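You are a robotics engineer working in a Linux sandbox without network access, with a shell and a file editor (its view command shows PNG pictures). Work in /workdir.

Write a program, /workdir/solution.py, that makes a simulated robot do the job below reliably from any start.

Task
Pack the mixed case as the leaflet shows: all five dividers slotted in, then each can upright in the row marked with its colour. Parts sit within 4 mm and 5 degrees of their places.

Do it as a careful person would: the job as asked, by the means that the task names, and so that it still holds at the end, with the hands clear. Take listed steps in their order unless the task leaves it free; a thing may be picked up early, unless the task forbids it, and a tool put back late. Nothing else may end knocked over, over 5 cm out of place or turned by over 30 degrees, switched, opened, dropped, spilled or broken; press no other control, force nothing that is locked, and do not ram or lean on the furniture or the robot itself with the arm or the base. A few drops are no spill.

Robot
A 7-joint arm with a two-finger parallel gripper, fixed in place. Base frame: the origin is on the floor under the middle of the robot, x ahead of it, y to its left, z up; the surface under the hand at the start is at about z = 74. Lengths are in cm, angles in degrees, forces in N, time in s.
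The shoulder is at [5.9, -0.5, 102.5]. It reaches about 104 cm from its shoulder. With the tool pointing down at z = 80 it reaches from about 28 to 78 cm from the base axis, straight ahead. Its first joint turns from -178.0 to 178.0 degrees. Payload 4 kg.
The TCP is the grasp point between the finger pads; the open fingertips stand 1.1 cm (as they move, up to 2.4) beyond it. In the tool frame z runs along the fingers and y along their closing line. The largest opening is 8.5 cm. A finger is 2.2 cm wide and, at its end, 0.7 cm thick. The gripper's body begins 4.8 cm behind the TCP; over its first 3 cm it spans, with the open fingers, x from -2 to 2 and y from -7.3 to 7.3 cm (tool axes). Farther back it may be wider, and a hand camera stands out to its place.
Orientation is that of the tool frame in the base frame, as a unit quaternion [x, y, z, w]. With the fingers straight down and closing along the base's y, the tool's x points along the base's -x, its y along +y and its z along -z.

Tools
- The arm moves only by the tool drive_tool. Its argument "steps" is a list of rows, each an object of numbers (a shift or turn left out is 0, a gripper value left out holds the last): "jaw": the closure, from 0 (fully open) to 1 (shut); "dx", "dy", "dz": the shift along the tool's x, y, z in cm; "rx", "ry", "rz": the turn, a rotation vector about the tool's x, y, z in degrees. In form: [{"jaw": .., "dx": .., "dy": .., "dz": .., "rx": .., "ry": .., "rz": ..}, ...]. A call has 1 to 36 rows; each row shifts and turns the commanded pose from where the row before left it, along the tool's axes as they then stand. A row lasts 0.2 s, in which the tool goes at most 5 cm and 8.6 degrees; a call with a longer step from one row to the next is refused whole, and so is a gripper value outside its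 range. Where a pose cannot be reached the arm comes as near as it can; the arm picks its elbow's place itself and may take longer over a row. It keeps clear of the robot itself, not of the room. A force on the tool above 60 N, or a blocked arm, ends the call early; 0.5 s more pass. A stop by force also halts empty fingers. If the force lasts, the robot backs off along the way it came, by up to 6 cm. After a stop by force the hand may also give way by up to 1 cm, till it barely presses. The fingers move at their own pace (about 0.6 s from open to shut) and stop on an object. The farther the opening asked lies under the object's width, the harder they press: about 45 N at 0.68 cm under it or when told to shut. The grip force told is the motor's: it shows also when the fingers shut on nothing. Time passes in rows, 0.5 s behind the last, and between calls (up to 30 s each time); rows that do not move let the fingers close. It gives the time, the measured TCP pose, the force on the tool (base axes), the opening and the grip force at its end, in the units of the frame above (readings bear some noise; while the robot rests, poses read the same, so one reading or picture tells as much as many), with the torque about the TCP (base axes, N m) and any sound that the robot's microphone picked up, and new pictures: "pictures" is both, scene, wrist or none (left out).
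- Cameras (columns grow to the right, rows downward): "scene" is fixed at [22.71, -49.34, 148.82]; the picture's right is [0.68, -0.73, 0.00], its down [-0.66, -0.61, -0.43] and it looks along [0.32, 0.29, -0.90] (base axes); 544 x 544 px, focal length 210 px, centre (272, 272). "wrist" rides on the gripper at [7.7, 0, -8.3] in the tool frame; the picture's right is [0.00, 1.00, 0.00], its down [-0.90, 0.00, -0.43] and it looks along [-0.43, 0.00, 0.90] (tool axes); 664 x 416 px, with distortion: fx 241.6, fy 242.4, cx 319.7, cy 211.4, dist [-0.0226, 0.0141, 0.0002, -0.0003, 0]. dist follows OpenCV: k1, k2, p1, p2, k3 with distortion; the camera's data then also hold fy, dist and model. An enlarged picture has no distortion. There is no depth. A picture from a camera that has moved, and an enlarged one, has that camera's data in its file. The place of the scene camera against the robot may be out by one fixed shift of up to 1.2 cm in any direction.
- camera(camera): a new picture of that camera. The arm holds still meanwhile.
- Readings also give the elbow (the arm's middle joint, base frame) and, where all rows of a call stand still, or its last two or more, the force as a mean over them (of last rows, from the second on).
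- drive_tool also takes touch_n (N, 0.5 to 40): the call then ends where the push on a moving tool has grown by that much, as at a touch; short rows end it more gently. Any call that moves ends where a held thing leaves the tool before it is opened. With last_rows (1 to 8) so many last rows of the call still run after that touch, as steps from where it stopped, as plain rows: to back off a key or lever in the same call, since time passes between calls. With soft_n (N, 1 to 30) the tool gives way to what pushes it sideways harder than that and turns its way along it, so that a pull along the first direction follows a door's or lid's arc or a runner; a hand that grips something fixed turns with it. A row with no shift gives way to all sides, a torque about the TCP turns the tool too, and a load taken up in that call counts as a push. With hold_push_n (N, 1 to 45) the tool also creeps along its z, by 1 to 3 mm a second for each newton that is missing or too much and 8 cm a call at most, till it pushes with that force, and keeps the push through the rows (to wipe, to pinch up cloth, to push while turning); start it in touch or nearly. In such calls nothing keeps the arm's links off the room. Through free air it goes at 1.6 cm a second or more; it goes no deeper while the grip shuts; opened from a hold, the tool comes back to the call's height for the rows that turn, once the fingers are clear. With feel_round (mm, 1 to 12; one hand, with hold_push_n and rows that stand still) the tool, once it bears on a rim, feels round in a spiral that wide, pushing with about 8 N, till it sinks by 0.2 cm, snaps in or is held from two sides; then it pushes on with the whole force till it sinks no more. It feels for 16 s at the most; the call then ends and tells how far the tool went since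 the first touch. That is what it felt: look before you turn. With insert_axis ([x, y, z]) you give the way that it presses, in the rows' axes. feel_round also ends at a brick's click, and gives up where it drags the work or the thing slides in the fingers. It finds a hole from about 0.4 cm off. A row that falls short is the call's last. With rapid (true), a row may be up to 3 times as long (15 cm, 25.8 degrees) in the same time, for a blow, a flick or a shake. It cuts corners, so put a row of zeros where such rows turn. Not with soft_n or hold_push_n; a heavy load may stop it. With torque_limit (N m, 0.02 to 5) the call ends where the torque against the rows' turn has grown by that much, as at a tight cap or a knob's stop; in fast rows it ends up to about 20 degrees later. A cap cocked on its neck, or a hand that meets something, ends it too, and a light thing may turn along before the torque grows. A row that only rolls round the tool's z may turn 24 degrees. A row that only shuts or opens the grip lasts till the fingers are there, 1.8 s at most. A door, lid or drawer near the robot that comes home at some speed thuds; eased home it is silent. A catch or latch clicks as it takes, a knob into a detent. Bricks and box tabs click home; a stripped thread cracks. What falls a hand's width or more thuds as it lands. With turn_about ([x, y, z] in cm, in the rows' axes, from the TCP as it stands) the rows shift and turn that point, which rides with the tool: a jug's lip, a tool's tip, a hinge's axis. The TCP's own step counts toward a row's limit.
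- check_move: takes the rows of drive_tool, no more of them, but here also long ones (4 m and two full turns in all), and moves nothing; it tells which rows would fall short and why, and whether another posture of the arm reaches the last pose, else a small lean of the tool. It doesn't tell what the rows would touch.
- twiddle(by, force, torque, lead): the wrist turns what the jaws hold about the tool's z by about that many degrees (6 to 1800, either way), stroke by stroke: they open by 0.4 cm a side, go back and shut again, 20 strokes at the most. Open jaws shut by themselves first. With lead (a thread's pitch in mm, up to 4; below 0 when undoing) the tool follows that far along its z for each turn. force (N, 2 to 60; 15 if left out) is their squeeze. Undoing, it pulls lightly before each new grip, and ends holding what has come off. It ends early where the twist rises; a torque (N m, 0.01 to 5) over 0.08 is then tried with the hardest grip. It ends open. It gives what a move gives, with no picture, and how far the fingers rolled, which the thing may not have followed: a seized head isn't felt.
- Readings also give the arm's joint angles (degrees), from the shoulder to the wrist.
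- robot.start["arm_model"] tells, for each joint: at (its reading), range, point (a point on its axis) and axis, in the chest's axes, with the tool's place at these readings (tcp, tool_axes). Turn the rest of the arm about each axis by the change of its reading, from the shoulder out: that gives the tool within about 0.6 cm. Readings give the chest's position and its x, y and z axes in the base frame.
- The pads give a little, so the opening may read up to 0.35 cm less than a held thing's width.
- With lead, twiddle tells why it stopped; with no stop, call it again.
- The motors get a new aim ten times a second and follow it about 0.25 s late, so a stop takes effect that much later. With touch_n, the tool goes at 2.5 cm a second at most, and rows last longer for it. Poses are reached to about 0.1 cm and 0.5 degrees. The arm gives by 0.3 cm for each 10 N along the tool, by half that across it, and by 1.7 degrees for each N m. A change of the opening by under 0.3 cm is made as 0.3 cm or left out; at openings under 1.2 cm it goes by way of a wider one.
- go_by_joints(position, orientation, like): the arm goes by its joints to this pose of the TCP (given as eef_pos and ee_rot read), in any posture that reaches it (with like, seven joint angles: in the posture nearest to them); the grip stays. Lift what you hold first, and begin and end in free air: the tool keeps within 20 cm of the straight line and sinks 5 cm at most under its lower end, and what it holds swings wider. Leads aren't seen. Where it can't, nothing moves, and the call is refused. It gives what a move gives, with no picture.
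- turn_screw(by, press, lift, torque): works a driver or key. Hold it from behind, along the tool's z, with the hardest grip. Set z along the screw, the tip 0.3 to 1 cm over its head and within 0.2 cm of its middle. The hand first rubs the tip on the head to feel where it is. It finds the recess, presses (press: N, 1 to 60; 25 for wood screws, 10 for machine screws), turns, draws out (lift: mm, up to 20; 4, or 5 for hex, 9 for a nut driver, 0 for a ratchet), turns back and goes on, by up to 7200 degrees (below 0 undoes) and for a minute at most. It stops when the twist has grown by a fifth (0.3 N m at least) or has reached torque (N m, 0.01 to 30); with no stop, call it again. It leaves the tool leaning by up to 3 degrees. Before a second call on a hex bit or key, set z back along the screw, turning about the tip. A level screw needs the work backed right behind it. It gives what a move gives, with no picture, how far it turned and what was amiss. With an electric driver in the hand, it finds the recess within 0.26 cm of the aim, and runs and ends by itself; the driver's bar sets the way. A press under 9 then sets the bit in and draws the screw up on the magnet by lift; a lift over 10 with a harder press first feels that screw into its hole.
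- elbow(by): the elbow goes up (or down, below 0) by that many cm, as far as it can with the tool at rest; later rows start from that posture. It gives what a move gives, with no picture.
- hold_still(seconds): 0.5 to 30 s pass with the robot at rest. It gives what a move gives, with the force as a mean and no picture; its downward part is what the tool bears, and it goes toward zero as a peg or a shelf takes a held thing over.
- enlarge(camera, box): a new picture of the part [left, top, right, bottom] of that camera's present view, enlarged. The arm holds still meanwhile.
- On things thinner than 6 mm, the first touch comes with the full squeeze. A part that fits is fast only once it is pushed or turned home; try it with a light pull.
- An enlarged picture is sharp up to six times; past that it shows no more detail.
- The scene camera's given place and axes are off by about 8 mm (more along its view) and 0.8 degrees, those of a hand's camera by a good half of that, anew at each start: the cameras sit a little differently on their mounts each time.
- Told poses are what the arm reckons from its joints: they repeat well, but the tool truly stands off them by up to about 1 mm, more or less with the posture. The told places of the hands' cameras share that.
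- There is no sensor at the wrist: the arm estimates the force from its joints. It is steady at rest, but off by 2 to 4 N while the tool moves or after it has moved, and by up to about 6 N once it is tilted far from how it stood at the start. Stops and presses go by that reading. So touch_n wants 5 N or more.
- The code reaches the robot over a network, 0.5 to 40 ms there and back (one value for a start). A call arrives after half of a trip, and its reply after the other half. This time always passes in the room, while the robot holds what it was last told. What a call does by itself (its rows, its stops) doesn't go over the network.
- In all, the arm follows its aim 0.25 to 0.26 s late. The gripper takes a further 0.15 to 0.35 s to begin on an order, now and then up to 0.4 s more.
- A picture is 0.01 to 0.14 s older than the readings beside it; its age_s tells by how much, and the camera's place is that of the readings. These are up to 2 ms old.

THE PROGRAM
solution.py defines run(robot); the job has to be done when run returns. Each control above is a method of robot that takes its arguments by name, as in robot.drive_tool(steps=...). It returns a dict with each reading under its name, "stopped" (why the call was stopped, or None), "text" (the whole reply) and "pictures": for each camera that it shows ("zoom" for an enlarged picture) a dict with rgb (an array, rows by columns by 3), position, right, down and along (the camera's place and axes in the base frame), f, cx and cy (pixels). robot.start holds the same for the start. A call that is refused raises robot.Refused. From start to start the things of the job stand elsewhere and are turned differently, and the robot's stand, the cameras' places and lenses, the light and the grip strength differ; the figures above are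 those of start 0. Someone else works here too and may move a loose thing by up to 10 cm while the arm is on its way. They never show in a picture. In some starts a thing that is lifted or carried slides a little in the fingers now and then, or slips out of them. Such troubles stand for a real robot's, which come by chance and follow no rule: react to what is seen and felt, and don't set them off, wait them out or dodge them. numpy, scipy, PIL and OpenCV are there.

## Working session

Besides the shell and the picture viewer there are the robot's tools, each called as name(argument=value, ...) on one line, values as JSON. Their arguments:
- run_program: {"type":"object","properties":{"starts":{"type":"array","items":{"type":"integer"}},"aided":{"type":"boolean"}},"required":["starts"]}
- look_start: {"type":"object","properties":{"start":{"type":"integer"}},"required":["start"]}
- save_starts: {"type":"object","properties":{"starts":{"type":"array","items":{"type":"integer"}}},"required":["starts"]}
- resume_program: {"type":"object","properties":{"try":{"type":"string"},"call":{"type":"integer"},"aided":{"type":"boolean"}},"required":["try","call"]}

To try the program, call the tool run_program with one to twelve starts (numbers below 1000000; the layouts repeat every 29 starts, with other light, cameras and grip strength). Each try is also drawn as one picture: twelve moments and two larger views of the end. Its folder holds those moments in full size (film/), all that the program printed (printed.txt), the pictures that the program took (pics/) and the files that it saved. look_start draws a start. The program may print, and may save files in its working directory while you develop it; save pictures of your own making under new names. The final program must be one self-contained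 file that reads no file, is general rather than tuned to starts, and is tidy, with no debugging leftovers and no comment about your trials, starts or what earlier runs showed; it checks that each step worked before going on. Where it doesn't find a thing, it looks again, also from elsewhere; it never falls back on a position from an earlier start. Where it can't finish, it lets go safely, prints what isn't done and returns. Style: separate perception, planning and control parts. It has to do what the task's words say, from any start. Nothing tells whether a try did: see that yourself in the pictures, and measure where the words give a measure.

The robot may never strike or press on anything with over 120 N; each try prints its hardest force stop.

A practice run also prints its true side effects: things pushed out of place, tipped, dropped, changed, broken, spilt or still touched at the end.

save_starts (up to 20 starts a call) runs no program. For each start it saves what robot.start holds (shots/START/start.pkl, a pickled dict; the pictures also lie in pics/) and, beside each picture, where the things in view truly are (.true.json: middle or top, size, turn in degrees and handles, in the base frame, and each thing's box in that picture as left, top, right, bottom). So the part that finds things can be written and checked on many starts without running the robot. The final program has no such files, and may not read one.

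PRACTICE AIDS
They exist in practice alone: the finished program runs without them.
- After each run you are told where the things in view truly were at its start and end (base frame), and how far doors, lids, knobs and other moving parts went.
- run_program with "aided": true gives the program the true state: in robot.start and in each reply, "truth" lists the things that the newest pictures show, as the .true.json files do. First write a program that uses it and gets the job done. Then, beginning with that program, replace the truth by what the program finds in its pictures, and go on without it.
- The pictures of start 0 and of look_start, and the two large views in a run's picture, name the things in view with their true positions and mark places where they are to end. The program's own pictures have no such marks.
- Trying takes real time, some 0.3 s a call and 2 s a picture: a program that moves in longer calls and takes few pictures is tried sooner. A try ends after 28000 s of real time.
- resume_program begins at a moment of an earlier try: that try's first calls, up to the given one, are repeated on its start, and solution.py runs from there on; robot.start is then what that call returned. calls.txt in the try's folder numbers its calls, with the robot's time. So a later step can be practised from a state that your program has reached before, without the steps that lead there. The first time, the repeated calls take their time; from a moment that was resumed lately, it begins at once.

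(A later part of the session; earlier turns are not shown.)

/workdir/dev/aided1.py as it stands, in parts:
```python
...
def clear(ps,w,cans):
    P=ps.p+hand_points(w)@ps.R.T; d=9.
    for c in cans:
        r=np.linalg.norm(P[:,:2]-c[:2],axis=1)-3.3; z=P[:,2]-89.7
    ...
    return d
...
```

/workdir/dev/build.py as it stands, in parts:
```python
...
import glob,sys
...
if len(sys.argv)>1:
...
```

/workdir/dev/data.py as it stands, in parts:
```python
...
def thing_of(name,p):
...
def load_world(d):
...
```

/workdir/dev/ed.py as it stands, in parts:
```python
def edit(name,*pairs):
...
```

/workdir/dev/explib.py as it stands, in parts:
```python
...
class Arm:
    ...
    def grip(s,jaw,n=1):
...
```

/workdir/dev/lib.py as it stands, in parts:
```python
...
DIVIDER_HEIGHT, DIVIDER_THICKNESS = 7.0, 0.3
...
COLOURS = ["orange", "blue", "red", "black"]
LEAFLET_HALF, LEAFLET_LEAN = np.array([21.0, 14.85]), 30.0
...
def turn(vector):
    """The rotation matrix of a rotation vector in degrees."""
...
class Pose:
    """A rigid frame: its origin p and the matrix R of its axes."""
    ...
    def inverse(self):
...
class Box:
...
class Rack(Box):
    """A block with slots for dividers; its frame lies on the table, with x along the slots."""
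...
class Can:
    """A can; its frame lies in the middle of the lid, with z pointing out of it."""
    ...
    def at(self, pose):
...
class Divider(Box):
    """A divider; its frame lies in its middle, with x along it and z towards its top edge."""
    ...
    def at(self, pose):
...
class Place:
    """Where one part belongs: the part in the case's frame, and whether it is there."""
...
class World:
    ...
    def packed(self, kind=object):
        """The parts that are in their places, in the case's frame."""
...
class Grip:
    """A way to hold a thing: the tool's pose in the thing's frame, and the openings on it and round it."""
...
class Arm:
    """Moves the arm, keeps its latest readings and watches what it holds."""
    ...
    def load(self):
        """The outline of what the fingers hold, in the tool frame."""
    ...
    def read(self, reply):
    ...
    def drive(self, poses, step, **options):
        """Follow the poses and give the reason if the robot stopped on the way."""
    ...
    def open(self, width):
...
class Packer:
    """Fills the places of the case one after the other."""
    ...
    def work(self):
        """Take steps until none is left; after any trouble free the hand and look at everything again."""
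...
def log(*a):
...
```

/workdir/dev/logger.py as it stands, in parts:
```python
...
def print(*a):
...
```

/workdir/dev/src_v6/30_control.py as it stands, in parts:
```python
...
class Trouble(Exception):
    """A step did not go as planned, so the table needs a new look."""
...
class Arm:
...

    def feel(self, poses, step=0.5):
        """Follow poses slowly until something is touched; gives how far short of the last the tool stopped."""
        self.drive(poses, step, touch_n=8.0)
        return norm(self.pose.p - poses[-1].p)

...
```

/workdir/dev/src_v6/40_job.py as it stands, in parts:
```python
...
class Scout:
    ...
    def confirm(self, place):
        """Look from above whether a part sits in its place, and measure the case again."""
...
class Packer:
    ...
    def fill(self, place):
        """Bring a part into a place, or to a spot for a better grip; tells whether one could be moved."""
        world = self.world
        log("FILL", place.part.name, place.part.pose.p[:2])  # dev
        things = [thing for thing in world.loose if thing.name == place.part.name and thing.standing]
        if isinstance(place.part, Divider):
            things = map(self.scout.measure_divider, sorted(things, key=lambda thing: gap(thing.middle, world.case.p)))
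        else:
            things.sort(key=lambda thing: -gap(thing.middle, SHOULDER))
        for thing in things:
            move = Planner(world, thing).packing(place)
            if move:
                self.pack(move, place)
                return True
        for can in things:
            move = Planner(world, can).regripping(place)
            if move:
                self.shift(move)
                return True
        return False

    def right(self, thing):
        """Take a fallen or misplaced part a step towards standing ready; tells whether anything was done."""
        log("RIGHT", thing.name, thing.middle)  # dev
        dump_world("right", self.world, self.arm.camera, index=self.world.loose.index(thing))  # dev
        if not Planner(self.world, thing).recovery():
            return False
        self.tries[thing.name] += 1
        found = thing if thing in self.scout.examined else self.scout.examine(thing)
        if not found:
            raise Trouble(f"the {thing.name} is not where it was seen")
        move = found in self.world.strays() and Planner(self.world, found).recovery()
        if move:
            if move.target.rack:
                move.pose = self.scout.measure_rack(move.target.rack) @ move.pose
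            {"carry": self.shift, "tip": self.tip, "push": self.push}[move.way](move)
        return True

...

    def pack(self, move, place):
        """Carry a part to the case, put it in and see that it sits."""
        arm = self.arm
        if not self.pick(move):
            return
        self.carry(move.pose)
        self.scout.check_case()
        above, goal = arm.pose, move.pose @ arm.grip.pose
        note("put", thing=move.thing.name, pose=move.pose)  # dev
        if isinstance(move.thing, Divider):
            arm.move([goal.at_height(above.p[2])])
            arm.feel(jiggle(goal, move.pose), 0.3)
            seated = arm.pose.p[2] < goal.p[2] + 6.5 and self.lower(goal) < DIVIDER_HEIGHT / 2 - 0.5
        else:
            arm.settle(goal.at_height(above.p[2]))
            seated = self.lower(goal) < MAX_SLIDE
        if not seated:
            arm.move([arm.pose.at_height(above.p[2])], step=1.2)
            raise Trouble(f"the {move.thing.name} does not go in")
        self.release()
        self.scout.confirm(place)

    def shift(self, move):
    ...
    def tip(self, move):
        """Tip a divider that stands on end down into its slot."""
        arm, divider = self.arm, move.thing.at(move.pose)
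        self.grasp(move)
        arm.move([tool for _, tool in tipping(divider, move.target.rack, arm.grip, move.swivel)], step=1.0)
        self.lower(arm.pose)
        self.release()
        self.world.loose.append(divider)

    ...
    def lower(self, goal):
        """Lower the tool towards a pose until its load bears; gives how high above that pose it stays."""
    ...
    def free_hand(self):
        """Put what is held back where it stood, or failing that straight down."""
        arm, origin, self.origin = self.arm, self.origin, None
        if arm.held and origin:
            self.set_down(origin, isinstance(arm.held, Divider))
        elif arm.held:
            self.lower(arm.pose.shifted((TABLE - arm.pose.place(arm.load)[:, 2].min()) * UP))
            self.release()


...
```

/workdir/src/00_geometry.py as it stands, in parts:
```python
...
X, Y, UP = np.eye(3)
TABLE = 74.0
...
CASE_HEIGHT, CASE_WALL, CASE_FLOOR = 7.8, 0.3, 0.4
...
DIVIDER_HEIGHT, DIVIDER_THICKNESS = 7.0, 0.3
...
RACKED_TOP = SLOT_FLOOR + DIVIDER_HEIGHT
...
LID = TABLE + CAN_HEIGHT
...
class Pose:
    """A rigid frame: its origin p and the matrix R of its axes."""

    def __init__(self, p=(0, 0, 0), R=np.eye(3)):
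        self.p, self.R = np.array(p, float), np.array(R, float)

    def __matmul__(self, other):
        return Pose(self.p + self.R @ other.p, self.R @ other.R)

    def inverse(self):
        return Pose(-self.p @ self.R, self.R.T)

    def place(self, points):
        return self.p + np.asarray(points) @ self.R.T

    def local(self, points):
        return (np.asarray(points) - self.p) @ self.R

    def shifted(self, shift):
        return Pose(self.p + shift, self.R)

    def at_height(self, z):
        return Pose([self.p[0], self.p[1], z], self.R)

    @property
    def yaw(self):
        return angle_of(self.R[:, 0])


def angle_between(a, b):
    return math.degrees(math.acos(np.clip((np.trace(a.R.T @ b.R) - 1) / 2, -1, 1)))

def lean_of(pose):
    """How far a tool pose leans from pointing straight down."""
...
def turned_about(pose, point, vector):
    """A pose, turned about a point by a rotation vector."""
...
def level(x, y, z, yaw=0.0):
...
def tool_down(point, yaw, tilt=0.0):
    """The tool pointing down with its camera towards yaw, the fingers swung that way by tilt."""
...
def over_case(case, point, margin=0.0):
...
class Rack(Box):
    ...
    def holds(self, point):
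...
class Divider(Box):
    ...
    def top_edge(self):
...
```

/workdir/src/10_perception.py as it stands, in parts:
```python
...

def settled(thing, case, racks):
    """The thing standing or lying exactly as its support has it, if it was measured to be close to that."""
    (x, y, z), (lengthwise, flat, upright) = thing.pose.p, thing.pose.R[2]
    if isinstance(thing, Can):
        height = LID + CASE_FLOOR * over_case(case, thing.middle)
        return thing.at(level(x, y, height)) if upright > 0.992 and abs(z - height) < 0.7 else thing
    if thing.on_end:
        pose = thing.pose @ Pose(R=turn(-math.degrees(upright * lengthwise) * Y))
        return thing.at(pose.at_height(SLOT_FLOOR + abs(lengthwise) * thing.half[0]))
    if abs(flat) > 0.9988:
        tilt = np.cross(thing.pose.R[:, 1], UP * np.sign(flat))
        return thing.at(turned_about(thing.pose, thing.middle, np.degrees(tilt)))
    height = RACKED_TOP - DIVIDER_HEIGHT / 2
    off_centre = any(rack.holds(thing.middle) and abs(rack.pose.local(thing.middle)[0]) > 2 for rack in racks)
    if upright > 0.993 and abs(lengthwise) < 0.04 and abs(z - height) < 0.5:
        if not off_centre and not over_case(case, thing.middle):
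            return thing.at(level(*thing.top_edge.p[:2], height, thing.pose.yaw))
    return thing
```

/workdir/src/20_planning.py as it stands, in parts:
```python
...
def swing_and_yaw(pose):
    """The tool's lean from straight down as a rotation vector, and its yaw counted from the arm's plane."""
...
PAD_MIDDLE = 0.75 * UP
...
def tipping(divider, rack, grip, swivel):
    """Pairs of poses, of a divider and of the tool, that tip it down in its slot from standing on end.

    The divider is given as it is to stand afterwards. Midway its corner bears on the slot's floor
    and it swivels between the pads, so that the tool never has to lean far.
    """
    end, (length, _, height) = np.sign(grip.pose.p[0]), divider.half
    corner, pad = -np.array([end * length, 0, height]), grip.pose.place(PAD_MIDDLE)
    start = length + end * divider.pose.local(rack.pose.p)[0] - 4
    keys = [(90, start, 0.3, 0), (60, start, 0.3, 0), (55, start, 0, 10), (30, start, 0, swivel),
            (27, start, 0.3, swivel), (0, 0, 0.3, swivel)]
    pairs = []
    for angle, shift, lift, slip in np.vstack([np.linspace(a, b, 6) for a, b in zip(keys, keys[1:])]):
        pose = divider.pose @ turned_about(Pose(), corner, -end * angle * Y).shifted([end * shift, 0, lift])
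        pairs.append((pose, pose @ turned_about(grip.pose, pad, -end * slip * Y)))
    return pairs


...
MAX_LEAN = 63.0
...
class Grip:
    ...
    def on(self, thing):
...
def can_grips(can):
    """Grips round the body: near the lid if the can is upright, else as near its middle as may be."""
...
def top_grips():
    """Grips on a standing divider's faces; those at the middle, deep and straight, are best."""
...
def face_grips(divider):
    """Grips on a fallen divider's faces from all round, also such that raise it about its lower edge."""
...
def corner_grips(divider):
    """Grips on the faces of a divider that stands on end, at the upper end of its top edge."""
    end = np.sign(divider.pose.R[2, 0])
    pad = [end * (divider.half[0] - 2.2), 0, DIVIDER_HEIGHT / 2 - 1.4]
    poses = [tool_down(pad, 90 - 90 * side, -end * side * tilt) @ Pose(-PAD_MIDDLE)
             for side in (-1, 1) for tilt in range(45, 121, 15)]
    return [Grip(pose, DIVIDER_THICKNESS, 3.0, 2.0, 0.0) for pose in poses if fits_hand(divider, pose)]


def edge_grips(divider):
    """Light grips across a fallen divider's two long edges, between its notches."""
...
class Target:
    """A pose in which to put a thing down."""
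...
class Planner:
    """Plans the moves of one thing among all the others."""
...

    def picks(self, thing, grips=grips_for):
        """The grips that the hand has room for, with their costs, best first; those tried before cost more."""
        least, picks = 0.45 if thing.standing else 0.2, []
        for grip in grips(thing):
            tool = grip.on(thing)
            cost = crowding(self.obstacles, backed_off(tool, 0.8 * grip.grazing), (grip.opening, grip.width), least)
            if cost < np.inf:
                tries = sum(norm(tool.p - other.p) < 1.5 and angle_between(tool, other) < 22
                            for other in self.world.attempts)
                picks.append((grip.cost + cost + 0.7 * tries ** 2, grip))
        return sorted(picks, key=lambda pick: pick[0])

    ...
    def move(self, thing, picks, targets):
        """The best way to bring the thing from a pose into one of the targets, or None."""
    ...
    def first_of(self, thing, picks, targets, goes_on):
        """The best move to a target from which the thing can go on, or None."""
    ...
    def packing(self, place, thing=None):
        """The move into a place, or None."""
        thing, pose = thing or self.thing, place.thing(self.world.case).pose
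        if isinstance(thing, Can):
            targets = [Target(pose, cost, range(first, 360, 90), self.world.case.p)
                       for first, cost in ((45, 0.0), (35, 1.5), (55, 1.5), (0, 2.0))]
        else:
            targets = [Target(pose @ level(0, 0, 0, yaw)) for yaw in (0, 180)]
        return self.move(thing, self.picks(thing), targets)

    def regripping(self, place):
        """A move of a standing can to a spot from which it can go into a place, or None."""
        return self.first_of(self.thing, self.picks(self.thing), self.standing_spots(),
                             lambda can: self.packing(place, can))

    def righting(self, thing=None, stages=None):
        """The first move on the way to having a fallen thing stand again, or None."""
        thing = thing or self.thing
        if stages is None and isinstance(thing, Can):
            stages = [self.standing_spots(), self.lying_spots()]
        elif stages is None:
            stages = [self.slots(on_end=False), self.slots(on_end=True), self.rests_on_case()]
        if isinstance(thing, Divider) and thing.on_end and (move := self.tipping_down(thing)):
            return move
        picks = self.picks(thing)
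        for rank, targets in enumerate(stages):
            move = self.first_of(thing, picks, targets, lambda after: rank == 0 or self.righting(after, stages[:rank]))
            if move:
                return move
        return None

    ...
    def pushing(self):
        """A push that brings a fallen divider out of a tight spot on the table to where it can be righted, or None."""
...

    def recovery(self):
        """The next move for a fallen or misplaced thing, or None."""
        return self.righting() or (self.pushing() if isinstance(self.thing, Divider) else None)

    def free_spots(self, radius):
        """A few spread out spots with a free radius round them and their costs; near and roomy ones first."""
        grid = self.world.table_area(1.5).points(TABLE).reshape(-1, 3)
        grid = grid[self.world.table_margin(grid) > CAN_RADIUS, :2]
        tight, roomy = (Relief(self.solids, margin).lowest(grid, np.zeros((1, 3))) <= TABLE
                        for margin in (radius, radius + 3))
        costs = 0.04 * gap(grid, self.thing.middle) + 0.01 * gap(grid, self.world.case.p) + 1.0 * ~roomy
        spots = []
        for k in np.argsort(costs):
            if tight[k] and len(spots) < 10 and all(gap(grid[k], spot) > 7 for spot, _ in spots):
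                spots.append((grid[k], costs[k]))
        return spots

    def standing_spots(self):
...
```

```bash
cd /workdir/dev && python3 - <<'EOF'
import json,re
for r in ['022_start59','022_start62','022_start64','022_start65','022_start66','027_start134']:
    D=json.load(open(f'/workdir/runs/{r}/data.json'))
    L=open(f'/workdir/runs/{r}/log.txt').read().splitlines()
    for l in L:
        if re.search(r'grip \[ *-?(12\.|8\.|9\.)',l):
            n=int(l.split()[0]); print(r,re.sub(r'\s+',' ',l.replace('array',''))[:170])
            kind='long' if 'long' in l else 'short'
            T=[d for d in D if d.get('truth')]
            a=[d for d in T if d['n']<=n][-3]; b=[d for d in T if d['n']>n+6]
            f=lambda d:[(t['centre'],t['yaw'],t['tilt']) for t in d['truth'] if t['name']==kind+' divider']
            print('   before',a['n'],f(a))
            b=[d for d in b if f(d)]
            if b: print('   after',b[0]['n'],f(b[0]))
            print('   F',[(d['n'],[round(x) for x in d['force']]) for d in D if 'force' in d and 'tip' in d['by'] and n<d['n']<n+12 and 'grasp' not in d['by']])
EOF
```

```text
022_start59 135 pick long divider [48.13 12.17 88.93] grip [-12.6 0. 2.48] 0.3 3.0 False 0.0 tool (([ -9.45, -28.69, 0. ]), -11.92580926858399) -> [48.95 12.53 78.3 ] [0. 0. 1.] (([1
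   before 131 [([49.7, 16.2, 78.3], -14.0, 0), ([48.3, 13.0, 88.9], 76.0, 90)]
   after 149 [([48.7, 16.2, 78.3], -14.0, 0), ([50.0, 12.4, 78.3], 166.0, 0)]
   F []
022_start62 130 pick long divider [44.85 25.98 88.78] grip [-12.7 0. 2.1] 0.3 3.0 False 0.0 tool (([-4.52, -0.68, 0. ]), 3.153501310638603) -> [44.92 26.43 78.3 ] [0. 0. 1.] (([ 7.91
   before 126 [([44.7, 26.4, 88.9], -85.0, 90), ([47.7, 2.2, 77.9], 85.0, 0)]
   after 146 [([44.1, 26.3, 78.3], 5.0, 0), ([47.7, 2.2, 77.9], 85.0, 0)]
   F []
022_start64 130 pick long divider [46.29 20.96 91.71] grip [-12.67 0. 1.91] 0.3 3.0 False 0.0 tool (([ -1.25, -15.2 , 0. ]), 2.324922560578109) -> [46.35 20.44 78.3 ] [0. 0. 1.] (([ 
   before 126 [([46.2, 20.9, 88.9], 91.0, 90), ([45.4, -2.4, 77.9], 88.0, 0)]
   after 144 [([42.5, 20.4, 78.1], -178.0, 2), ([45.4, -2.4, 77.9], 88.0, 0)]
   F []
022_start64 180 pick long divider [48.85 18.82 77.64] grip [9. 0.14 0. ] 7.0 8.5 False 2.35 tool (([ 1.38, 6.03, -0. ]), 1.0904765173595266) -> [41.96 -2.46 81.95] [0. 1. 0.] (([ 0.,
   before 176 [([42.5, 20.4, 78.1], -178.0, 2), ([45.4, -2.4, 77.9], 88.0, 0)]
   after 194 [([32.8, -0.1, 83.9], 173.0, 24), ([45.4, -13.9, 77.9], 101.0, 0)]
   F []
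022_start65 104 pick long divider [44.38 19.27 89. ] grip [-12.67 0. 2.29] 0.3 3.0 False 0.0 tool (([ -8.65, -13.57, 0. ]), -10.988198443174234) -> [44.24 19.23 78.3 ] [0. 0. 1.] (([
   before 100 [([44.8, 22.3, 78.3], -13.0, 0), ([44.4, 19.7, 88.9], -103.0, 90)]
   after 118 [([40.4, 23.6, 78.3], -12.0, 0), ([45.3, 19.1, 78.3], 168.0, 0)]
   F []
022_start66  78 pick long divider [49.45 14.93 79.77] grip [12.12 0. 3.65] 0.3 2.4 False 1.28 tool (([ 30. , -15.8, 0. ]), -2.715158907407415) -> [50.42 18.46 78.3 ] [0. 0. 1.] (([ -
   before 73 [([50.5, 21.9, 78.3], 0.0, 0), ([49.5, 15.0, 79.8], 1.0, 29)]
   after 95 [([50.5, 21.8, 78.3], 0.0, 0), ([50.4, 18.4, 78.3], 0.0, 0)]
   F []
022_start66 144 pick long divider [49.04 15.33 79.61] grip [12.12 0. 3.65] 0.3 5.3 False 2.0 tool (([ 30.63, -11.99, 0. ]), 3.104573216397296) -> [50.42 18.34 78.3 ] [0. 0. 1.] (([ 0
   before 139 [([50.5, 21.7, 78.3], 0.0, 0), ([49.1, 15.4, 79.6], 7.0, 40)]
   after 167 [([50.4, 21.4, 78.3], 0.0, 0), ([49.9, 18.0, 78.3], 1.0, 0)]
   F []
027_start134 124 pick tip long divider [51.96 17.73 88.85] grip [-12.67 0. 1.91] 0.3 3.0 False 0.0 tool (([ -6.87, -14.99, 0. ]), 0.4923099572070093) -> [51.91 17.6 78.3 ] [0. 0. 1.] 
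   before 120 [([51.9, 21.0, 78.3], -1.0, 0), ([51.9, 18.4, 88.9], 90.0, 90)]
   after 141 [([64.7, 21.2, 78.3], 1.0, 0), ([49.2, 17.7, 78.0], -179.0, 2)]
   F [(130, [1, 3, 4]), (131, [-18, 0, 46]), (132, [0, 1, 4])]
```

```bash
cd /workdir/dev && cat > t70.py <<'EOF'
from data import *
D=load('027_start134')
d=[x for x in D if x.get('note')=='examine' and x['n']==120][0]
w,cam=load_world(d); th=thing_of(d['thing'],d['pose']); w.loose.append(th)
mv=Planner(w,th).recovery()
print(mv.way,mv.swivel,mv.grip.pose.p,mv.pose.p,mv.grip.squeeze)
e=[x for x in D if x['n']==129 and 'eef_pos' in x][0]
print(mv.grip.on(th).p, e['eef_pos'])
pickle.dump(dict(thing=(th.kind,th.pose.p,th.pose.R),grip=(mv.grip.pose.p,mv.grip.pose.R),pose=(mv.pose.p,mv.pose.R),rack=(mv.target.rack.pose.p,mv.target.rack.pose.R),swivel=mv.swivel),open('/tmp/tip134.pkl','wb'))
for pose,tool in tipping(th.at(mv.pose),mv.target.rack,mv.grip,mv.swivel)[::3]: print(pose.p,tool.p,swing_and_yaw(tool))
EOF
python3 t70.py; sed -n 377,408p ../src/20_planning.py
```

```text
tip 100 [-12.67   0.     1.91] [51.91 17.61 78.3 ] 0.0
[ 53.87  19.25 101.43] [53.86, 19.32, 101.56]
[59.41 17.64 89.25] [ 61.32  17.64 101.92] (array([  0.06, -15.  ,   0.  ]), 0.21804440304762807)
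[54.87 17.62 89.64] [ 52.76  17.61 102.28] (array([  0.13, -33.  ,   0.  ]), 0.21804440304762096)
[51.87 17.61 89.1 ] [ 47.18  17.59 101.03] (array([  0.17, -45.  ,   0.  ]), 0.21804440304760675)
[51.14 17.6  88.69] [ 45.89  17.58 100.42] (array([  0.16, -42.  ,   0.  ]), 0.21804440304762807)
[50.66 17.6  88.4 ] [45.05 17.58 99.97] (array([  0.15, -40.  ,   0.  ]), 0.21804440304762096)
[47.32 17.59 86.58] [39.5  17.56 96.62] (array([ 0., -1.,  0.]), 0.2180444030476103)
[45.41 17.58 84.91] [36.43 17.55 93.38] (array([-0.1, 25. ,  0. ]), 0.21804440304761386)
[45.1  17.58 84.75] [35.85 17.55 92.94] (array([-0.09, 23.2 ,  0.  ]), 0.21804440304762096)
[44.89 17.58 84.64] [35.48 17.54 92.63] (array([-0.08, 22.  ,  0.  ]), 0.2180444030476245)
[48.76 17.59 81.19] [37.49 17.55 86.24] (array([-0.02,  5.8 ,  0.  ]), 0.2180444030476245)


@dataclasses.dataclass
class Grip:
    """A way to hold a thing: the tool's pose in the thing's frame, and the openings on it and round it."""
    pose: Pose
    width: float
    opening: float
    release: float
    cost: float
    squeeze: float = 0.0  # the opening to ask for
    slide: float = MAX_SLIDE  # the room to leave under the thing in case it slides
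    raising: Pose = Pose()  # how the closing fingers turn the thing, in its own frame
    grazing: bool = False  # whether the fingertips go down onto what the thing lies on

    def taken(self, thing):
        return thing.at(thing.pose @ self.raising)

    def on(self, thing):
        return thing.pose @ self.raising @ self.pose


def backed_off(pose, distance):
    return pose @ Pose(-distance * UP)


def fits_hand(thing, pose):
    """Whether a thing stays clear of the palm and the camera with the tool at a pose in its frame."""
    x, _, z = pose.local(thing.outline).T
    return not ((z < -4.4) & (np.abs(x) < 2.6) | (z < -7.5) & (np.abs(x - 2.2) < 8.4)).any()
```

```bash
cd /workdir/dev && python3 - <<'EOF'
import pickle
d=pickle.load(open('/tmp/tip134.pkl','rb'))
L=lambda t:[x.tolist() if hasattr(x,'tolist') else x for x in t]
open('/tmp/tipstate.py','w').write(f"TIP=dict(thing={L(d['thing'])},grip={L(d['grip'])},pose={L(d['pose'])},rack={L(d['rack'])},swivel={d['swivel']})\n")
EOF
cat > hook_tip.py <<'EOF'
def _state(robot):
    arm = Arm(robot)
    th = Divider(TIP['thing'][0], Pose(*TIP['thing'][1:]))
    grip = Grip(Pose(*TIP['grip']), DIVIDER_THICKNESS, 3.0, 2.0, 0.0)
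    error = grip.on(th).inverse() @ arm.pose
    between_pads = Pose(error.p * [1, 0, 1], turn(Rotation.from_matrix(error.R).as_rotvec(degrees=True) * Y))
    arm.held, arm.grip = th, dataclasses.replace(grip, pose=grip.pose @ between_pads)
    return arm, th.at(Pose(*TIP['pose'])), Rack(Pose(*TIP['rack']), 2)
def _show(robot, arm, want=None):
    r = robot.camera(camera='scene')
    log('T', arm.pose.p, 'F', _LAST['force'], _LAST['ft_torque'], 'want', want and want.p, [(t['centre'], t['yaw'], t['tilt'], t['foot_top_z']) for t in r['truth'] if t['name'] == 'long divider'])
def _run(robot):
    arm, divider, rack = _state(robot)
    _show(robot, arm)
    pairs = tipping(divider, rack, arm.grip, TIP['swivel'])
    for k in range(0, len(pairs)):
        if k < 18 and k % 3 != 2 and k: continue
        arm.drive([pairs[k][1]], 1.0, touch_n=25.0)
        _show(robot, arm, pairs[k][0])
EOF
python3 build.py dev /tmp/tipstate.py hook_tip.py
```

```text
(no output)
```

resume_program(try="027_start134", call=129, aided=true)

```text
start 134: the program ran to its end; ended at 280 s after 39 calls; force stops 0; side effects: mc long is still touched; picture: runs/028_start134/film.png
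truly, at the start (base frame, cm): can case middle [49.5, -2.0, 77.9], turned -90.0 degrees; long divider middle [51.9, 20.9, 78.3], turned 0.0 degrees; long divider middle [51.9, 17.5, 78.3], turned 0.0 degrees; short divider middle [48.0, -22.2, 78.3], turned -3.0 degrees; short divider middle [47.9, -25.6, 78.3], turned -3.0 degrees; short divider middle [47.7, -29.0, 78.3], turned -3.0 degrees; pale ale can middle [39.0, 38.7, 81.8], turned 80.0 degrees; pale ale can middle [65.6, 39.1, 81.8], turned 160.0 degrees; pale ale can middle [66.2, 27.5, 81.8], turned -102.0 degrees; lager can middle [49.5, 44.7, 81.8], turned 158.0 degrees; lager can middle [53.4, 31.4, 81.8], turned -143.0 degrees; lager can middle [69.9, -0.6, 81.8], turned -149.0 degrees; red ale can middle [40.1, -38.3, 81.8], turned -95.0 degrees; red ale can middle [55.7, -41.3, 81.8], turned -159.0 degrees; red ale can middle [65.9, -10.7, 81.8], turned -89.0 degrees; stout can middle [43.4, -50.9, 81.8], turned 165.0 degrees
truly, at the end (base frame, cm): can case middle [49.5, -2.0, 77.9], turned -90.0 degrees; long divider middle [57.4, 21.1, 78.3], turned 0.0 degrees; long divider middle [49.7, 17.7, 78.3], turned -180.0 degrees; short divider middle [48.0, -22.2, 78.3], turned -3.0 degrees; short divider middle [47.9, -25.6, 78.3], turned -3.0 degrees; short divider middle [47.7, -29.0, 78.3], turned -3.0 degrees; pale ale can middle [39.0, 38.7, 81.8], turned 80.0 degrees; pale ale can middle [65.6, 39.1, 81.8], turned 160.0 degrees; pale ale can middle [66.2, 27.5, 81.8], turned -102.0 degrees; lager can middle [49.5, 44.7, 81.8], turned 158.0 degrees; lager can middle [53.4, 31.4, 81.8], turned -143.0 degrees; lager can middle [69.9, -0.6, 81.8], turned -149.0 degrees; red ale can middle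 [40.1, -38.3, 81.8], turned -95.0 degrees; red ale can middle [55.7, -41.3, 81.8], turned -159.0 degrees; red ale can middle [65.9, -10.7, 81.8], turned -89.0 degrees; stout can middle [43.4, -50.9, 81.8], turned 165.0 degrees
```

```bash
cd /workdir && grep " T " runs/028_start134/log.txt | sed 's/  */ /g' | cut -c1-260
```

```text
 1 T [ 53.88 19.32 101.55] F [-0.3, 0.8, -0.4] [0.38, -0.01, 0.07] want None [([51.9, 20.5, 78.3], 0.0, 2, [74.8, 81.8]), ([51.9, 18.2, 89.0], 89.0, 90, [74.9, 103.1])]
 3 T [ 61.32 17.63 101.94] F [-1.0, 0.7, -1.9] [-0.15, -0.15, -0.02] want [59.41 17.64 89.25] [([54.5, 20.8, 78.3], 1.0, 0, [74.8, 81.8]), ([58.7, 17.5, 89.3], 26.0, 91, [75.1, 103.4])]
 5 T [ 55.55 17.62 102.64] F [-0.5, 0.0, -3.2] [0.42, -0.27, 0.08] want [56.39 17.62 89.67] [([54.5, 21.1, 78.3], 1.0, 0, [74.8, 81.8]), ([55.6, 17.7, 89.7], -179.0, 79, [75.2, 104.3])]
 7 T [ 47.18 17.56 101.19] F [1.2, -0.7, -4.6] [0.64, -0.27, -0.01] want [51.87 17.61 89.1 ] [([54.5, 21.1, 78.3], 0.0, 0, [74.8, 81.8]), ([51.2, 17.7, 88.9], -179.0, 61, [74.9, 103.0])]
 9 T [ 46.33 17.66 100.91] F [2.0, -1.5, -1.3] [0.66, -0.82, 0.06] want [51.38 17.6 88.83] [([54.4, 21.2, 78.3], 0.0, 0, [74.8, 81.8]), ([50.3, 17.7, 88.6], -180.0, 61, [74.6, 102.7])]
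 11 T [ 44.99 17.6 100.52] F [-0.2, -1.4, 7.4] [0.49, -0.82, 0.04] want [50.66 17.6 88.4 ] [([54.4, 21.2, 78.3], 0.0, 0, [74.8, 81.8]), ([49.4, 17.7, 88.4], -179.0, 58, [74.5, 102.2])]
 13 T [41.02 17.69 97.98] F [-1.3, 0.4, 6.2] [0.24, -0.47, 0.23] want [48.38 17.59 87.28] [([54.7, 21.2, 78.3], 0.0, 0, [74.8, 81.8]), ([46.8, 17.8, 86.9], -179.0, 45, [74.5, 99.3])]
 15 T [36.2 17.38 93.24] F [0.7, 3.7, 4.9] [-0.44, -0.43, 0.56] want [45.41 17.58 84.91] [([54.3, 21.1, 78.3], 0.0, 0, [74.8, 81.8]), ([43.0, 17.5, 84.3], -179.0, 28, [74.6, 94.1])]
 17 T [36.25 17.58 93.38] F [-0.3, 2.8, 5.0] [-0.42, -0.66, 0.38] want [45.41 17.58 84.91] [([54.2, 21.0, 78.3], 0.0, 0, [74.8, 81.8]), ([43.1, 17.6, 84.4], 180.0, 29, [74.6, 94.3])]
 19 T [36.15 17.48 93.22] F [-0.8, 2.7, 3.0] [-0.38, -0.19, 0.35] want [45.3 17.58 84.86] [([54.3, 21.0, 78.3], 0.0, 0, [74.8, 81.8]), ([43.0, 17.5, 84.3], -180.0, 28, [74.6, 94.0])]
 21 T [35.91 17.59 93.12] F [-0.1, 1.6, 1.2] [-0.13, 0.0, 0.28] want [45.2 17.58 84.8 ] [([54.3, 21.0, 78.3], 0.0, 0, [74.8, 81.8]), ([42.9, 17.6, 84.3], 180.0, 27, [74.8, 93.9])]
 23 T [35.79 17.48 93.04] F [0.7, 3.0, 1.9] [-0.53, 0.01, 0.37] want [45.1 17.58 84.75] [([54.3, 21.0, 78.3], 0.0, 0, [74.8, 81.8]), ([43.0, 17.5, 84.4], -180.0, 26, [75.1, 93.7])]
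 25 T [35.5 17.62 92.83] F [0.1, 2.3, 2.0] [-0.54, 0.01, 0.4] want [44.99 17.58 84.7 ] [([54.3, 21.0, 78.3], 0.0, 0, [74.8, 81.8]), ([42.8, 17.6, 84.2], -180.0, 26, [75.0, 93.5])]
 27 T [35.45 17.53 92.74] F [-0.5, 3.2, 1.5] [-0.63, -0.04, 0.39] want [44.89 17.58 84.64] [([54.3, 21.1, 78.3], 0.0, 0, [74.8, 81.8]), ([42.7, 17.6, 84.2], -179.0, 25, [75.0, 93.4])]
 29 T [35.3 17.57 92.75] F [-0.7, 2.1, 1.1] [-0.34, -0.08, 0.28] want [44.89 17.58 84.64] [([54.3, 21.1, 78.3], 0.0, 0, [74.8, 81.8]), ([42.7, 17.6, 84.2], -180.0, 25, [75.2, 93.3])]
 31 T [35.86 17.46 90.63] F [-0.3, 2.1, 0.8] [-0.45, 0.05, 0.53] want [46.07 17.58 83.56] [([54.3, 21.0, 78.3], 0.0, 0, [74.8, 81.8]), ([43.9, 17.5, 82.8], -180.0, 20, [74.7, 90.9])]
 33 T [36.56 17.64 88.56] F [-1.9, 1.6, 0.3] [-0.39, -0.26, 0.32] want [47.36 17.59 82.41] [([54.4, 21.1, 78.3], 0.0, 0, [74.8, 81.8]), ([45.4, 17.6, 81.6], -180.0, 14, [74.9, 88.4])]
 35 T [37.32 17.5 86.33] F [-0.7, 1.5, 0.6] [-0.36, -0.03, 0.17] want [48.76 17.59 81.19] [([54.8, 21.1, 78.3], 0.0, 0, [74.8, 81.8]), ([46.7, 17.6, 80.2], -180.0, 8, [74.7, 85.8])]
 37 T [38.45 17.59 83.89] F [-1.2, 0.4, 2.6] [-0.11, -0.54, 0.2] want [50.27 17.6 79.92] [([56.4, 21.0, 78.3], 0.0, 0, [74.8, 81.8]), ([48.4, 17.6, 78.9], 180.0, 2, [74.8, 82.9])]
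 39 T [39.41 17.57 82.35] F [-0.5, 1.0, 3.5] [-0.12, -0.29, -0.03] want [51.91 17.61 78.6 ] [([57.4, 21.1, 78.3], 0.0, 0, [74.8, 81.8]), ([49.7, 17.7, 78.3], -180.0, 3, [74.0, 82.5])]
```

```bash
cd /workdir && grep -n "PAD_MIDDLE" src/*.py; sed -n '/^def face_pose/,/^def corner_grips/p;/^def grips_for/,/^class Move/p' src/20_planning.py; sed -n '/^def lifted/,/^def drop_risk/p' src/20_planning.py; sed -n 218,226p src/20_planning.py; grep -n "def in_rack" -A14 src/10_perception.py
```

```text
src/20_planning.py:224:PAD_MIDDLE = 0.75 * UP
src/20_planning.py:355:    corner, pad = -np.array([end * length, 0, height]), grip.pose.place(PAD_MIDDLE)
src/20_planning.py:457:    poses = [tool_down(pad, 90 - 90 * side, -end * side * tilt) @ Pose(-PAD_MIDDLE)
def face_pose(offset, height, yaw, tilt):
    return backed_off(tool_down([offset, 0, height], yaw, tilt), fingertip(DIVIDER_THICKNESS))


def top_grips():
    """Grips on a standing divider's faces; those at the middle, deep and straight, are best."""
    stances = itertools.product((0, -2, 2, -4, 4, -7.2, 7.2), (3.0, 2.2), (0, 180), (0, -15, 15, -30, 30))
    return [Grip(face_pose(offset, DIVIDER_HEIGHT / 2 - depth, yaw, tilt), DIVIDER_THICKNESS, 2.0, 2.0,
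                 0.3 * abs(offset) + 0.04 * abs(tilt) + (3.0 - depth), slide=3.6)
            for offset, depth, yaw, tilt in stances]


def face_grips(divider):
    """Grips on a fallen divider's faces from all round, also such that raise it about its lower edge."""
    stances = itertools.product(np.linspace(-1, 1, 11) * (divider.half[0] - 1.4), (-1.3, 0, 1.3), (0, 180),
                                range(-180, 180, 15))
    poses = [(pose, stance[0]) for stance in stances for pose in [face_pose(*stance)] if fits_hand(divider, pose)]
    grips = []
    for side, angle in [(1, 0), *itertools.product((-1, 1), (-24, -12, 12, 24))]:
        hinge = Pose(side * DIVIDER_HEIGHT / 2 * UP)
        raising = hinge @ Pose(R=turn(angle * X)) @ hinge.inverse()
        swing = DIVIDER_HEIGHT * math.sin(math.radians(abs(angle)))
        if angle == 0 or (side * divider.pose.R[2, 2] < 0.1 and divider.pose.R[2] @ raising.p > 0.2 * swing):
            opening = min(2.4 + 2 * swing, MAX_OPENING)
            grips += [Grip(pose, DIVIDER_THICKNESS, opening, 2.0, 0.1 * abs(offset) + 0.06 * abs(angle),
                           raising=raising) for pose, offset in poses]
    return grips


def corner_grips(divider):
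def grips_for(thing):
    if isinstance(thing, Can):
        grips = can_grips(thing)
    else:
        grips = top_grips() if thing.standing else face_grips(thing) + edge_grips(thing)
    return [grip for grip in grips if lean_of(grip.on(thing)) < MAX_LEAN]


# ---- Moves -------------------------------------------------------------------

@dataclasses.dataclass
class Target:
    """A pose in which to put a thing down."""
    pose: Pose
    cost: float = 0.0
    yaws: range = None  # for a can: the turns about its axis that the tool may have there
    focus: np.ndarray = None  # a point that the camera had best be near
    rack: Rack = None  # the rack in whose slot it lies

    def poses(self, grip):
        if self.yaws is None:
            return [self.pose]
        return [self.pose @ level(0, 0, 0, yaw - angle_of(grip.pose.R[:, 1]) - 90) for yaw in self.yaws]


@dataclasses.dataclass
class Move:
def lifted(world, thing, grip):
    """The tool's pose with the held thing raised clear of the table, its rack or the case."""
    bottom = thing.pose.place(thing.outline)[:, 2].min()
    if over_case(world.case, thing.middle, 1.0):
        support = RIM
    else:
        support = TABLE + RACK_HEIGHT * isinstance(thing, Divider)
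    return (thing.pose @ grip.pose).shifted(max(support + grip.slide - bottom, 0) * UP)


def drop_risk(world, places, drops):

# ---- Paths -------------------------------------------------------------------

HEADROOM, CARRY_MARGIN = 2.5, 1.0
MAX_SLIDE = 5.5
STAND_OFF = 9.0
PAD_MIDDLE = 0.75 * UP


538:def in_rack(views, divider):
539-    """Whether the steeper views show a rack's wood on both sides of a divider."""
540-    slants = np.array([gap(view.pose().p, divider.middle) / (view.pose().p[2] - TABLE) for view in views])
541-    shares = []
542-    for side in (-1, 1):
543-        points = lattice(np.arange(-4, 4.1), [0.8 * side, 1.2 * side], [TABLE + RACK_HEIGHT - divider.middle[2]])
544-        shown = np.array([mean_seen(view.shows("card", divider.pose.place(points)), least=9) for view in views])
545-        shares.append(np.average(np.nan_to_num(shown), weights=np.isfinite(shown) * ramp(slants, 0.9, 0.3) + 1e-6))
546-    return min(shares) > 0.42
547-
548-
549-def find_standing_dividers(views, area, yaws):
550-    """The dividers that stand in their racks within an area."""
551-    points = area.points(RACKED_TOP)
552-    mosaic = mean_seen(np.array([view.colours(points) for view in views])).astype(np.float32)
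```

```bash
cd /workdir/dev && cat > tmp_e.py <<'EOF'
from ed import edit
edit('00_geometry.py',
("""    @property
    def standing(self):
        return self.pose.R[2, 2] > 0.9999 and abs""","""    @property
    def upright(self):
        return self.pose.R[2, 2] > 0.995

    @property
    def standing(self):
        return self.pose.R[2, 2] > 0.9999 and abs"""))
edit('10_perception.py',
(("def settled(thing, case, racks):",None),'''def on_end_in_slot(divider, slot):
    """A divider that stands on end, with its upper end where it was measured and its foot in a slot."""
    end, length = np.sign(divider.pose.R[2, 0]), divider.half[0]
    lean = math.degrees(math.asin(slot.local(divider.pose.place(end * length * X))[1] / (2 * length)))
    foot = slot @ Pose(slot.local(divider.middle)[0] * X, turn(-lean * X))
    yaw = 0 if divider.pose.R[:, 1] @ slot.R[:, 1] > 0 else 180
    return divider.at(foot @ level(0, 0, 0, yaw) @ Pose(length * UP, turn(-end * 90 * Y)))


def settled(thing, case, racks):
    """The thing standing or lying exactly as its support has it, if it was measured to be close to that."""
    (x, y, z), (lengthwise, flat, upright) = thing.pose.p, thing.pose.R[2]
    if isinstance(thing, Can):
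        height = LID + CASE_FLOOR * over_case(case, thing.middle)
        return thing.at(level(x, y, height)) if upright > 0.992 and abs(z - height) < 0.7 else thing
    if abs(flat) > 0.9988:
        tilt = np.cross(thing.pose.R[:, 1], UP * np.sign(flat))
        return thing.at(turned_about(thing.pose, thing.middle, np.degrees(tilt)))
    slots = [slot for rack in racks if rack.holds(thing.middle) for slot in rack.slots]
    slot = min(slots, key=lambda slot: abs(slot.local(thing.middle)[1]), default=None)
    if slot is None or abs(thing.pose.R[:, 1] @ slot.R[:, 1]) < 0.95:
        return thing
    if thing.on_end:
        return on_end_in_slot(thing, slot)
    height = RACKED_TOP - DIVIDER_HEIGHT / 2
    if upright > 0.993 and abs(lengthwise) < 0.04 and abs(z - height) < 0.5 and abs(slot.local(thing.middle)[0]) < 2:
        return thing.at(level(*thing.top_edge.p[:2], height, thing.pose.yaw))
    return thing
'''))
edit('20_planning.py',
("PAD_MIDDLE = 0.75 * UP\n","PIVOT = 2.3 * UP  # the point of the tool about which a divider swivels between the pads\n"),
("""    corner, pad = -np.array([end * length, 0, height]), grip.pose.place(PAD_MIDDLE)
""","""    corner, pivot = -np.array([end * length, 0, height]), grip.pose.place(PIVOT)
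"""),
("""    keys = [(90, start, 0.3, 0), (60, start, 0.3, 0), (55, start, 0, 10), (30, start, 0, swivel),
            (27, start, 0.3, swivel), (0, 0, 0.3, swivel)]
""","""    keys = [(90, start, 0.6, 0), (60, start, 0.6, 0), (55, start, 0, 10), (30, start, 0, swivel),
            (27, start, 0.7, swivel), (0, 0, 0.7, swivel)]
"""),
("turned_about(grip.pose, pad, -end * slip * Y)","turned_about(grip.pose, pivot, -end * slip * Y)"),
("""    pad = [end * (divider.half[0] - 2.2), 0, DIVIDER_HEIGHT / 2 - 1.4]
    poses = [tool_down(pad, 90 - 90 * side, -end * side * tilt) @ Pose(-PAD_MIDDLE)
""","""    pivot = [end * (divider.half[0] - 3.2), 0, DIVIDER_HEIGHT / 2 - 2.2]
    poses = [tool_down(pivot, 90 - 90 * side, -end * side * tilt) @ Pose(-PIVOT)
"""),
("top_grips() if thing.standing else face_grips(thing) + edge_grips(thing)","top_grips() if thing.standing else face_grips(thing) + edge_grips(thing)"),
("""    rack: Rack = None  # the rack in whose slot it lies
""","""    rack: Rack = None  # the rack in whose slot it lies
    place: Place = None  # the place in the case that it fills
"""),
("""            targets = [Target(pose, cost, range(first, 360, 90), self.world.case.p)
""","""            targets = [Target(pose, cost, range(first, 360, 90), self.world.case.p, place=place)
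"""),
("""            targets = [Target(pose @ level(0, 0, 0, yaw)) for yaw in (0, 180)]
        return self.move(thing, self.picks(thing), targets)
""","""            targets = [Target(pose @ level(0, 0, 0, yaw), place=place) for yaw in (0, 180)]
        return self.move(thing, self.picks(thing, packing_grips), targets)
"""),
(("def grips_for(thing):","# ---- Moves"),'''def packing_grips(thing):
    """The grips with which a thing can be put into the case."""
    return can_grips(thing) if isinstance(thing, Can) else top_grips()


def righting_grips(thing):
    return can_grips(thing) if isinstance(thing, Can) else face_grips(thing) + edge_grips(thing)


'''),
("    def picks(self, thing, grips=grips_for):","    def picks(self, thing, grips):"),
("""        for grip in grips(thing):
            tool = grip.on(thing)
            cost = crowding""","""        for grip in grips(thing):
            tool = grip.on(thing)
            if lean_of(tool) >= MAX_LEAN:
                continue
            cost = crowding"""),
("self.first_of(self.thing, self.picks(self.thing), self.standing_spots(),","self.first_of(self.thing, self.picks(self.thing, can_grips), self.standing_spots(),"),
("        picks = self.picks(thing)\n","        picks = self.picks(thing, righting_grips)\n"),
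(("    def recovery(self):","    def free_spots"),'''    def recovery(self):
        """The next move for a fallen or misplaced thing, or None; an upright divider waits for its turn."""
        thing = self.thing
        if isinstance(thing, Can):
            return self.righting()
        if thing.upright and not over_case(self.world.case, thing.middle, 1.0):
            place = next(place for place in self.world.places if not place.done)
            if place.part.name != thing.name:
                return None
            if move := self.packing(place):
                return move
        return self.righting() or self.pushing()

'''))
edit('40_job.py',
("""                self.pack(move, place)
""","""                self.pack(move)
"""),
("""            {"carry": self.shift, "tip": self.tip, "push": self.push}[move.way](move)
""","""            carry = self.pack if move.target.place else self.shift
            {"carry": carry, "tip": self.tip, "push": self.push}[move.way](move)
"""),
("    def pack(self, move, place):","    def pack(self, move):"),
("        self.scout.confirm(place)\n","        self.scout.confirm(move.target.place)\n"),
("""        arm.move([tool for _, tool in tipping(divider, move.target.rack, arm.grip, move.swivel)], step=1.0)
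        self.lower(arm.pose)
""","""        path, along = [tool for _, tool in tipping(divider, move.target.rack, arm.grip, move.swivel)], move.pose.R[:, 0]
        straightened = path[0].shifted((arm.pose.p - path[0].p) @ along * along)
        if arm.feel([straightened] + path, touch=25.0) > 1.5:
            raise Trouble(f"something is in the way of the {divider.name}")
        self.lower(arm.pose)
"""),
("self.lower(arm.pose.shifted((TABLE - arm.pose.place(arm.load)[:, 2].min()) * UP))","self.lower(arm.pose.shifted(min(TABLE - arm.pose.place(arm.load)[:, 2].min(), 0) * UP))"))
edit('30_control.py',
("    def feel(self, poses, step=0.5):","    def feel(self, poses, step=0.5, touch=8.0):"),
("self.drive(poses, step, touch_n=8.0)","self.drive(poses, step, touch_n=touch)"))
EOF
python3 tmp_e.py; grep -n "grips_for\|self.picks(" ../src/*.py; grep -n "MAX_LEAN" ../src/*.py | head -3; grep -ln "grips_for\|\.picks(" *.py; sed -n '/def pack(self/,/def shift/p' ../src/40_job.py | grep dev; cat t50.py | head -70
```

```text
../src/20_planning.py:605:        return self.move(thing, self.picks(thing, packing_grips), targets)
../src/20_planning.py:609:        return self.first_of(self.thing, self.picks(self.thing, can_grips), self.standing_spots(),
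../src/20_planning.py:621:        picks = self.picks(thing, righting_grips)
../src/20_planning.py:635:        picks = self.picks(divider, corner_grips)
../src/20_planning.py:375:MAX_LEAN = 63.0
../src/20_planning.py:536:            if lean_of(goal) < MAX_LEAN:
../src/20_planning.py:562:            if lean_of(tool) >= MAX_LEAN:
lib.py
solution_026.py
t25.py
t51.py
t52.py
t54.py
t55.py
t57.py
t59.py
tmp_e.py
        note("put", thing=move.thing.name, pose=move.pose)  # dev
"""Righting plans for the recorded strays."""
from t15 import *
for run in sys.argv[1:]:
  for r in sorted(glob.glob('/workdir/runs/'+run)):
    try: D=load(r)
    except Exception: continue
    seen=[]
    for d in D:
        if d.get('note')=='right':
            w,cam=load_world(d); t=w.loose[d['index']]
            if not isinstance(t,Divider) or any(norm(t.middle-s)<1.0 for s in seen): continue
            seen.append(t.middle)
            chain(w,t,'%s n%d %s %s up%s seated%d'%(os.path.basename(r),d['n'],t.name,t.middle.round(1),t.pose.R[2].round(2),len(w.packed())))
```

```bash
cd /workdir/dev && cat > mkstate.py <<'EOF'
"""mkstate.py RUN N [stop_after_places]: a hook that starts with the world as it was dumped at call N."""
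import json,sys
D=json.load(open(f'/workdir/runs/{sys.argv[1]}/data.json'))
d=[x for x in D if 'racks' in x and x['n']==int(sys.argv[2])][-1]
stop=int(sys.argv[3]) if len(sys.argv)>3 else 99
open('/tmp/state.py','w').write(f'''
_STATE={d!r}
def _run(robot):
    d=_STATE; P=lambda j:Pose(j['p'],j['R'])
    def T(name,p):
        a,b=name.split(); return Can(a,P(p)) if b=='can' else Divider(a,P(p))
    packer=Packer(robot); w=packer.world; cam=packer.arm.camera
    w.case=P(d['case']); cam.mount=np.array(d['mount']); cam.gains=np.array(d['gains'],np.float32)
    if d['leaflet']: w.leaflet=Box(P(d['leaflet']),[*LEAFLET_HALF+0.5,1.0],COLOURS+['card'])
    w.racks=[Rack(P(p),n) for p,n in d['racks']]; w.loose=[T(*t) for t in d['loose']]; w.footprints=np.array(d['footprints'])
    w.places=[]
    for name,p,done in d['places']: w.places.append(Place(T(name,p))); w.places[-1].done=done
    survey=packer.scout.survey; first=[True]
    def once():
        if first: first.clear()
        else: survey()
    packer.scout.survey=once
    step=packer.step
    def limited():
        if len(w.packed())>={stop}: raise KeyboardInterrupt
        return step()
    packer.step=limited
    try: packer.work()
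    except KeyboardInterrupt: log('ENOUGH')
''')
print(d.get('note'),[l[0] for l in d['loose']][-3:])
EOF
python3 mkstate.py 027_start134 110 2 && python3 build.py dev /tmp/state.py && cat > t70.py <<'EOF'
from data import *
D=load('027_start134')
for n in (120,171,204):
    d=[x for x in D if x.get('note')=='examine' and x['n']==n][0]
    w,cam=load_world(d); th=settled(thing_of(d['thing'],d['pose']),w.case,w.racks); w.loose.append(th)
    print(n,th.middle,th.pose.R[2],th.pose.place(th.outline[[1,-2]]))
    t=time.time(); mv=Planner(w,th).recovery()
    print(mv and (mv.way,mv.swivel,mv.grip.pose.p,mv.pose.p,bool(mv.target.place)),time.time()-t)
EOF
python3 t70.py; python3 build.py dev /tmp/state.py
```

```text
right ['short divider', 'long divider', 'long divider']
120 [51.95 18.52 88.92] [-1.   -0.06  0.  ] [[ 51.95  19.44 103.04]
 [ 51.96  17.61  74.8 ]]
('tip', 80, array([-13.25,   0.  ,   1.3 ]), array([54.41, 17.62, 78.3 ]), False) 0.12874674797058105
171 [49.28 17.6  78.14] [-0.04  0.    1.  ] [[63.42 17.64 78.73]
 [35.15 17.55 77.55]]
('carry', 0.0, array([0.  , 0.  , 2.94]), array([53.1 , -2.01, 77.9 ]), True) 0.34552550315856934
204 [49.13 17.67 78.3 ] [0. 0. 1.] [[63.28 17.85 78.3 ]
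 [34.98 17.5  78.3 ]]
('carry', 0.0, array([0.  , 0.  , 2.94]), array([45.85, -1.98, 77.9 ]), True) 0.2694697380065918
```

resume_program(try="027_start134", call=110, aided=true)

```text
start 134: the program ran to its end; ended at 444 s after 105 calls; force stops 0; side effects: none; picture: runs/029_start134/film.png
truly, at the start (base frame, cm): can case middle [49.5, -2.0, 77.9], turned -90.0 degrees; long divider middle [51.9, 20.9, 78.3], turned 0.0 degrees; long divider middle [51.9, 17.5, 78.3], turned 0.0 degrees; short divider middle [48.0, -22.2, 78.3], turned -3.0 degrees; short divider middle [47.9, -25.6, 78.3], turned -3.0 degrees; short divider middle [47.7, -29.0, 78.3], turned -3.0 degrees; pale ale can middle [39.0, 38.7, 81.8], turned 80.0 degrees; pale ale can middle [65.6, 39.1, 81.8], turned 160.0 degrees; pale ale can middle [66.2, 27.5, 81.8], turned -102.0 degrees; lager can middle [49.5, 44.7, 81.8], turned 158.0 degrees; lager can middle [53.4, 31.4, 81.8], turned -143.0 degrees; lager can middle [69.9, -0.6, 81.8], turned -149.0 degrees; red ale can middle [40.1, -38.3, 81.8], turned -95.0 degrees; red ale can middle [55.7, -41.3, 81.8], turned -159.0 degrees; red ale can middle [65.9, -10.7, 81.8], turned -89.0 degrees; stout can middle [43.4, -50.9, 81.8], turned 165.0 degrees
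truly, at the end (base frame, cm): can case middle [49.4, -1.7, 77.9], turned -90.0 degrees; long divider middle [45.9, -1.7, 77.9], turned -90.0 degrees; long divider middle [53.0, -1.6, 77.9], turned 90.0 degrees; short divider middle [48.0, -22.2, 78.3], turned -3.0 degrees; short divider middle [47.9, -25.6, 78.3], turned -3.0 degrees; short divider middle [47.7, -29.0, 78.3], turned -3.0 degrees; pale ale can middle [39.0, 38.7, 81.8], turned 80.0 degrees; pale ale can middle [65.6, 39.1, 81.8], turned 160.0 degrees; pale ale can middle [66.2, 27.5, 81.8], turned -102.0 degrees; lager can middle [49.5, 44.7, 81.8], turned 158.0 degrees; lager can middle [53.4, 31.4, 81.8], turned -143.0 degrees; lager can middle [69.9, -0.6, 81.8], turned -149.0 degrees; red ale can middle [40.1, -38.3, 81.8], turned -95.0 degrees; red ale can middle [55.7, -41.3, 81.8], turned -159.0 degrees; red ale can middle [65.9, -10.7, 81.8], turned -89.0 degrees; stout can middle [43.4, -50.9, 81.8], turned 165.0 degrees
```

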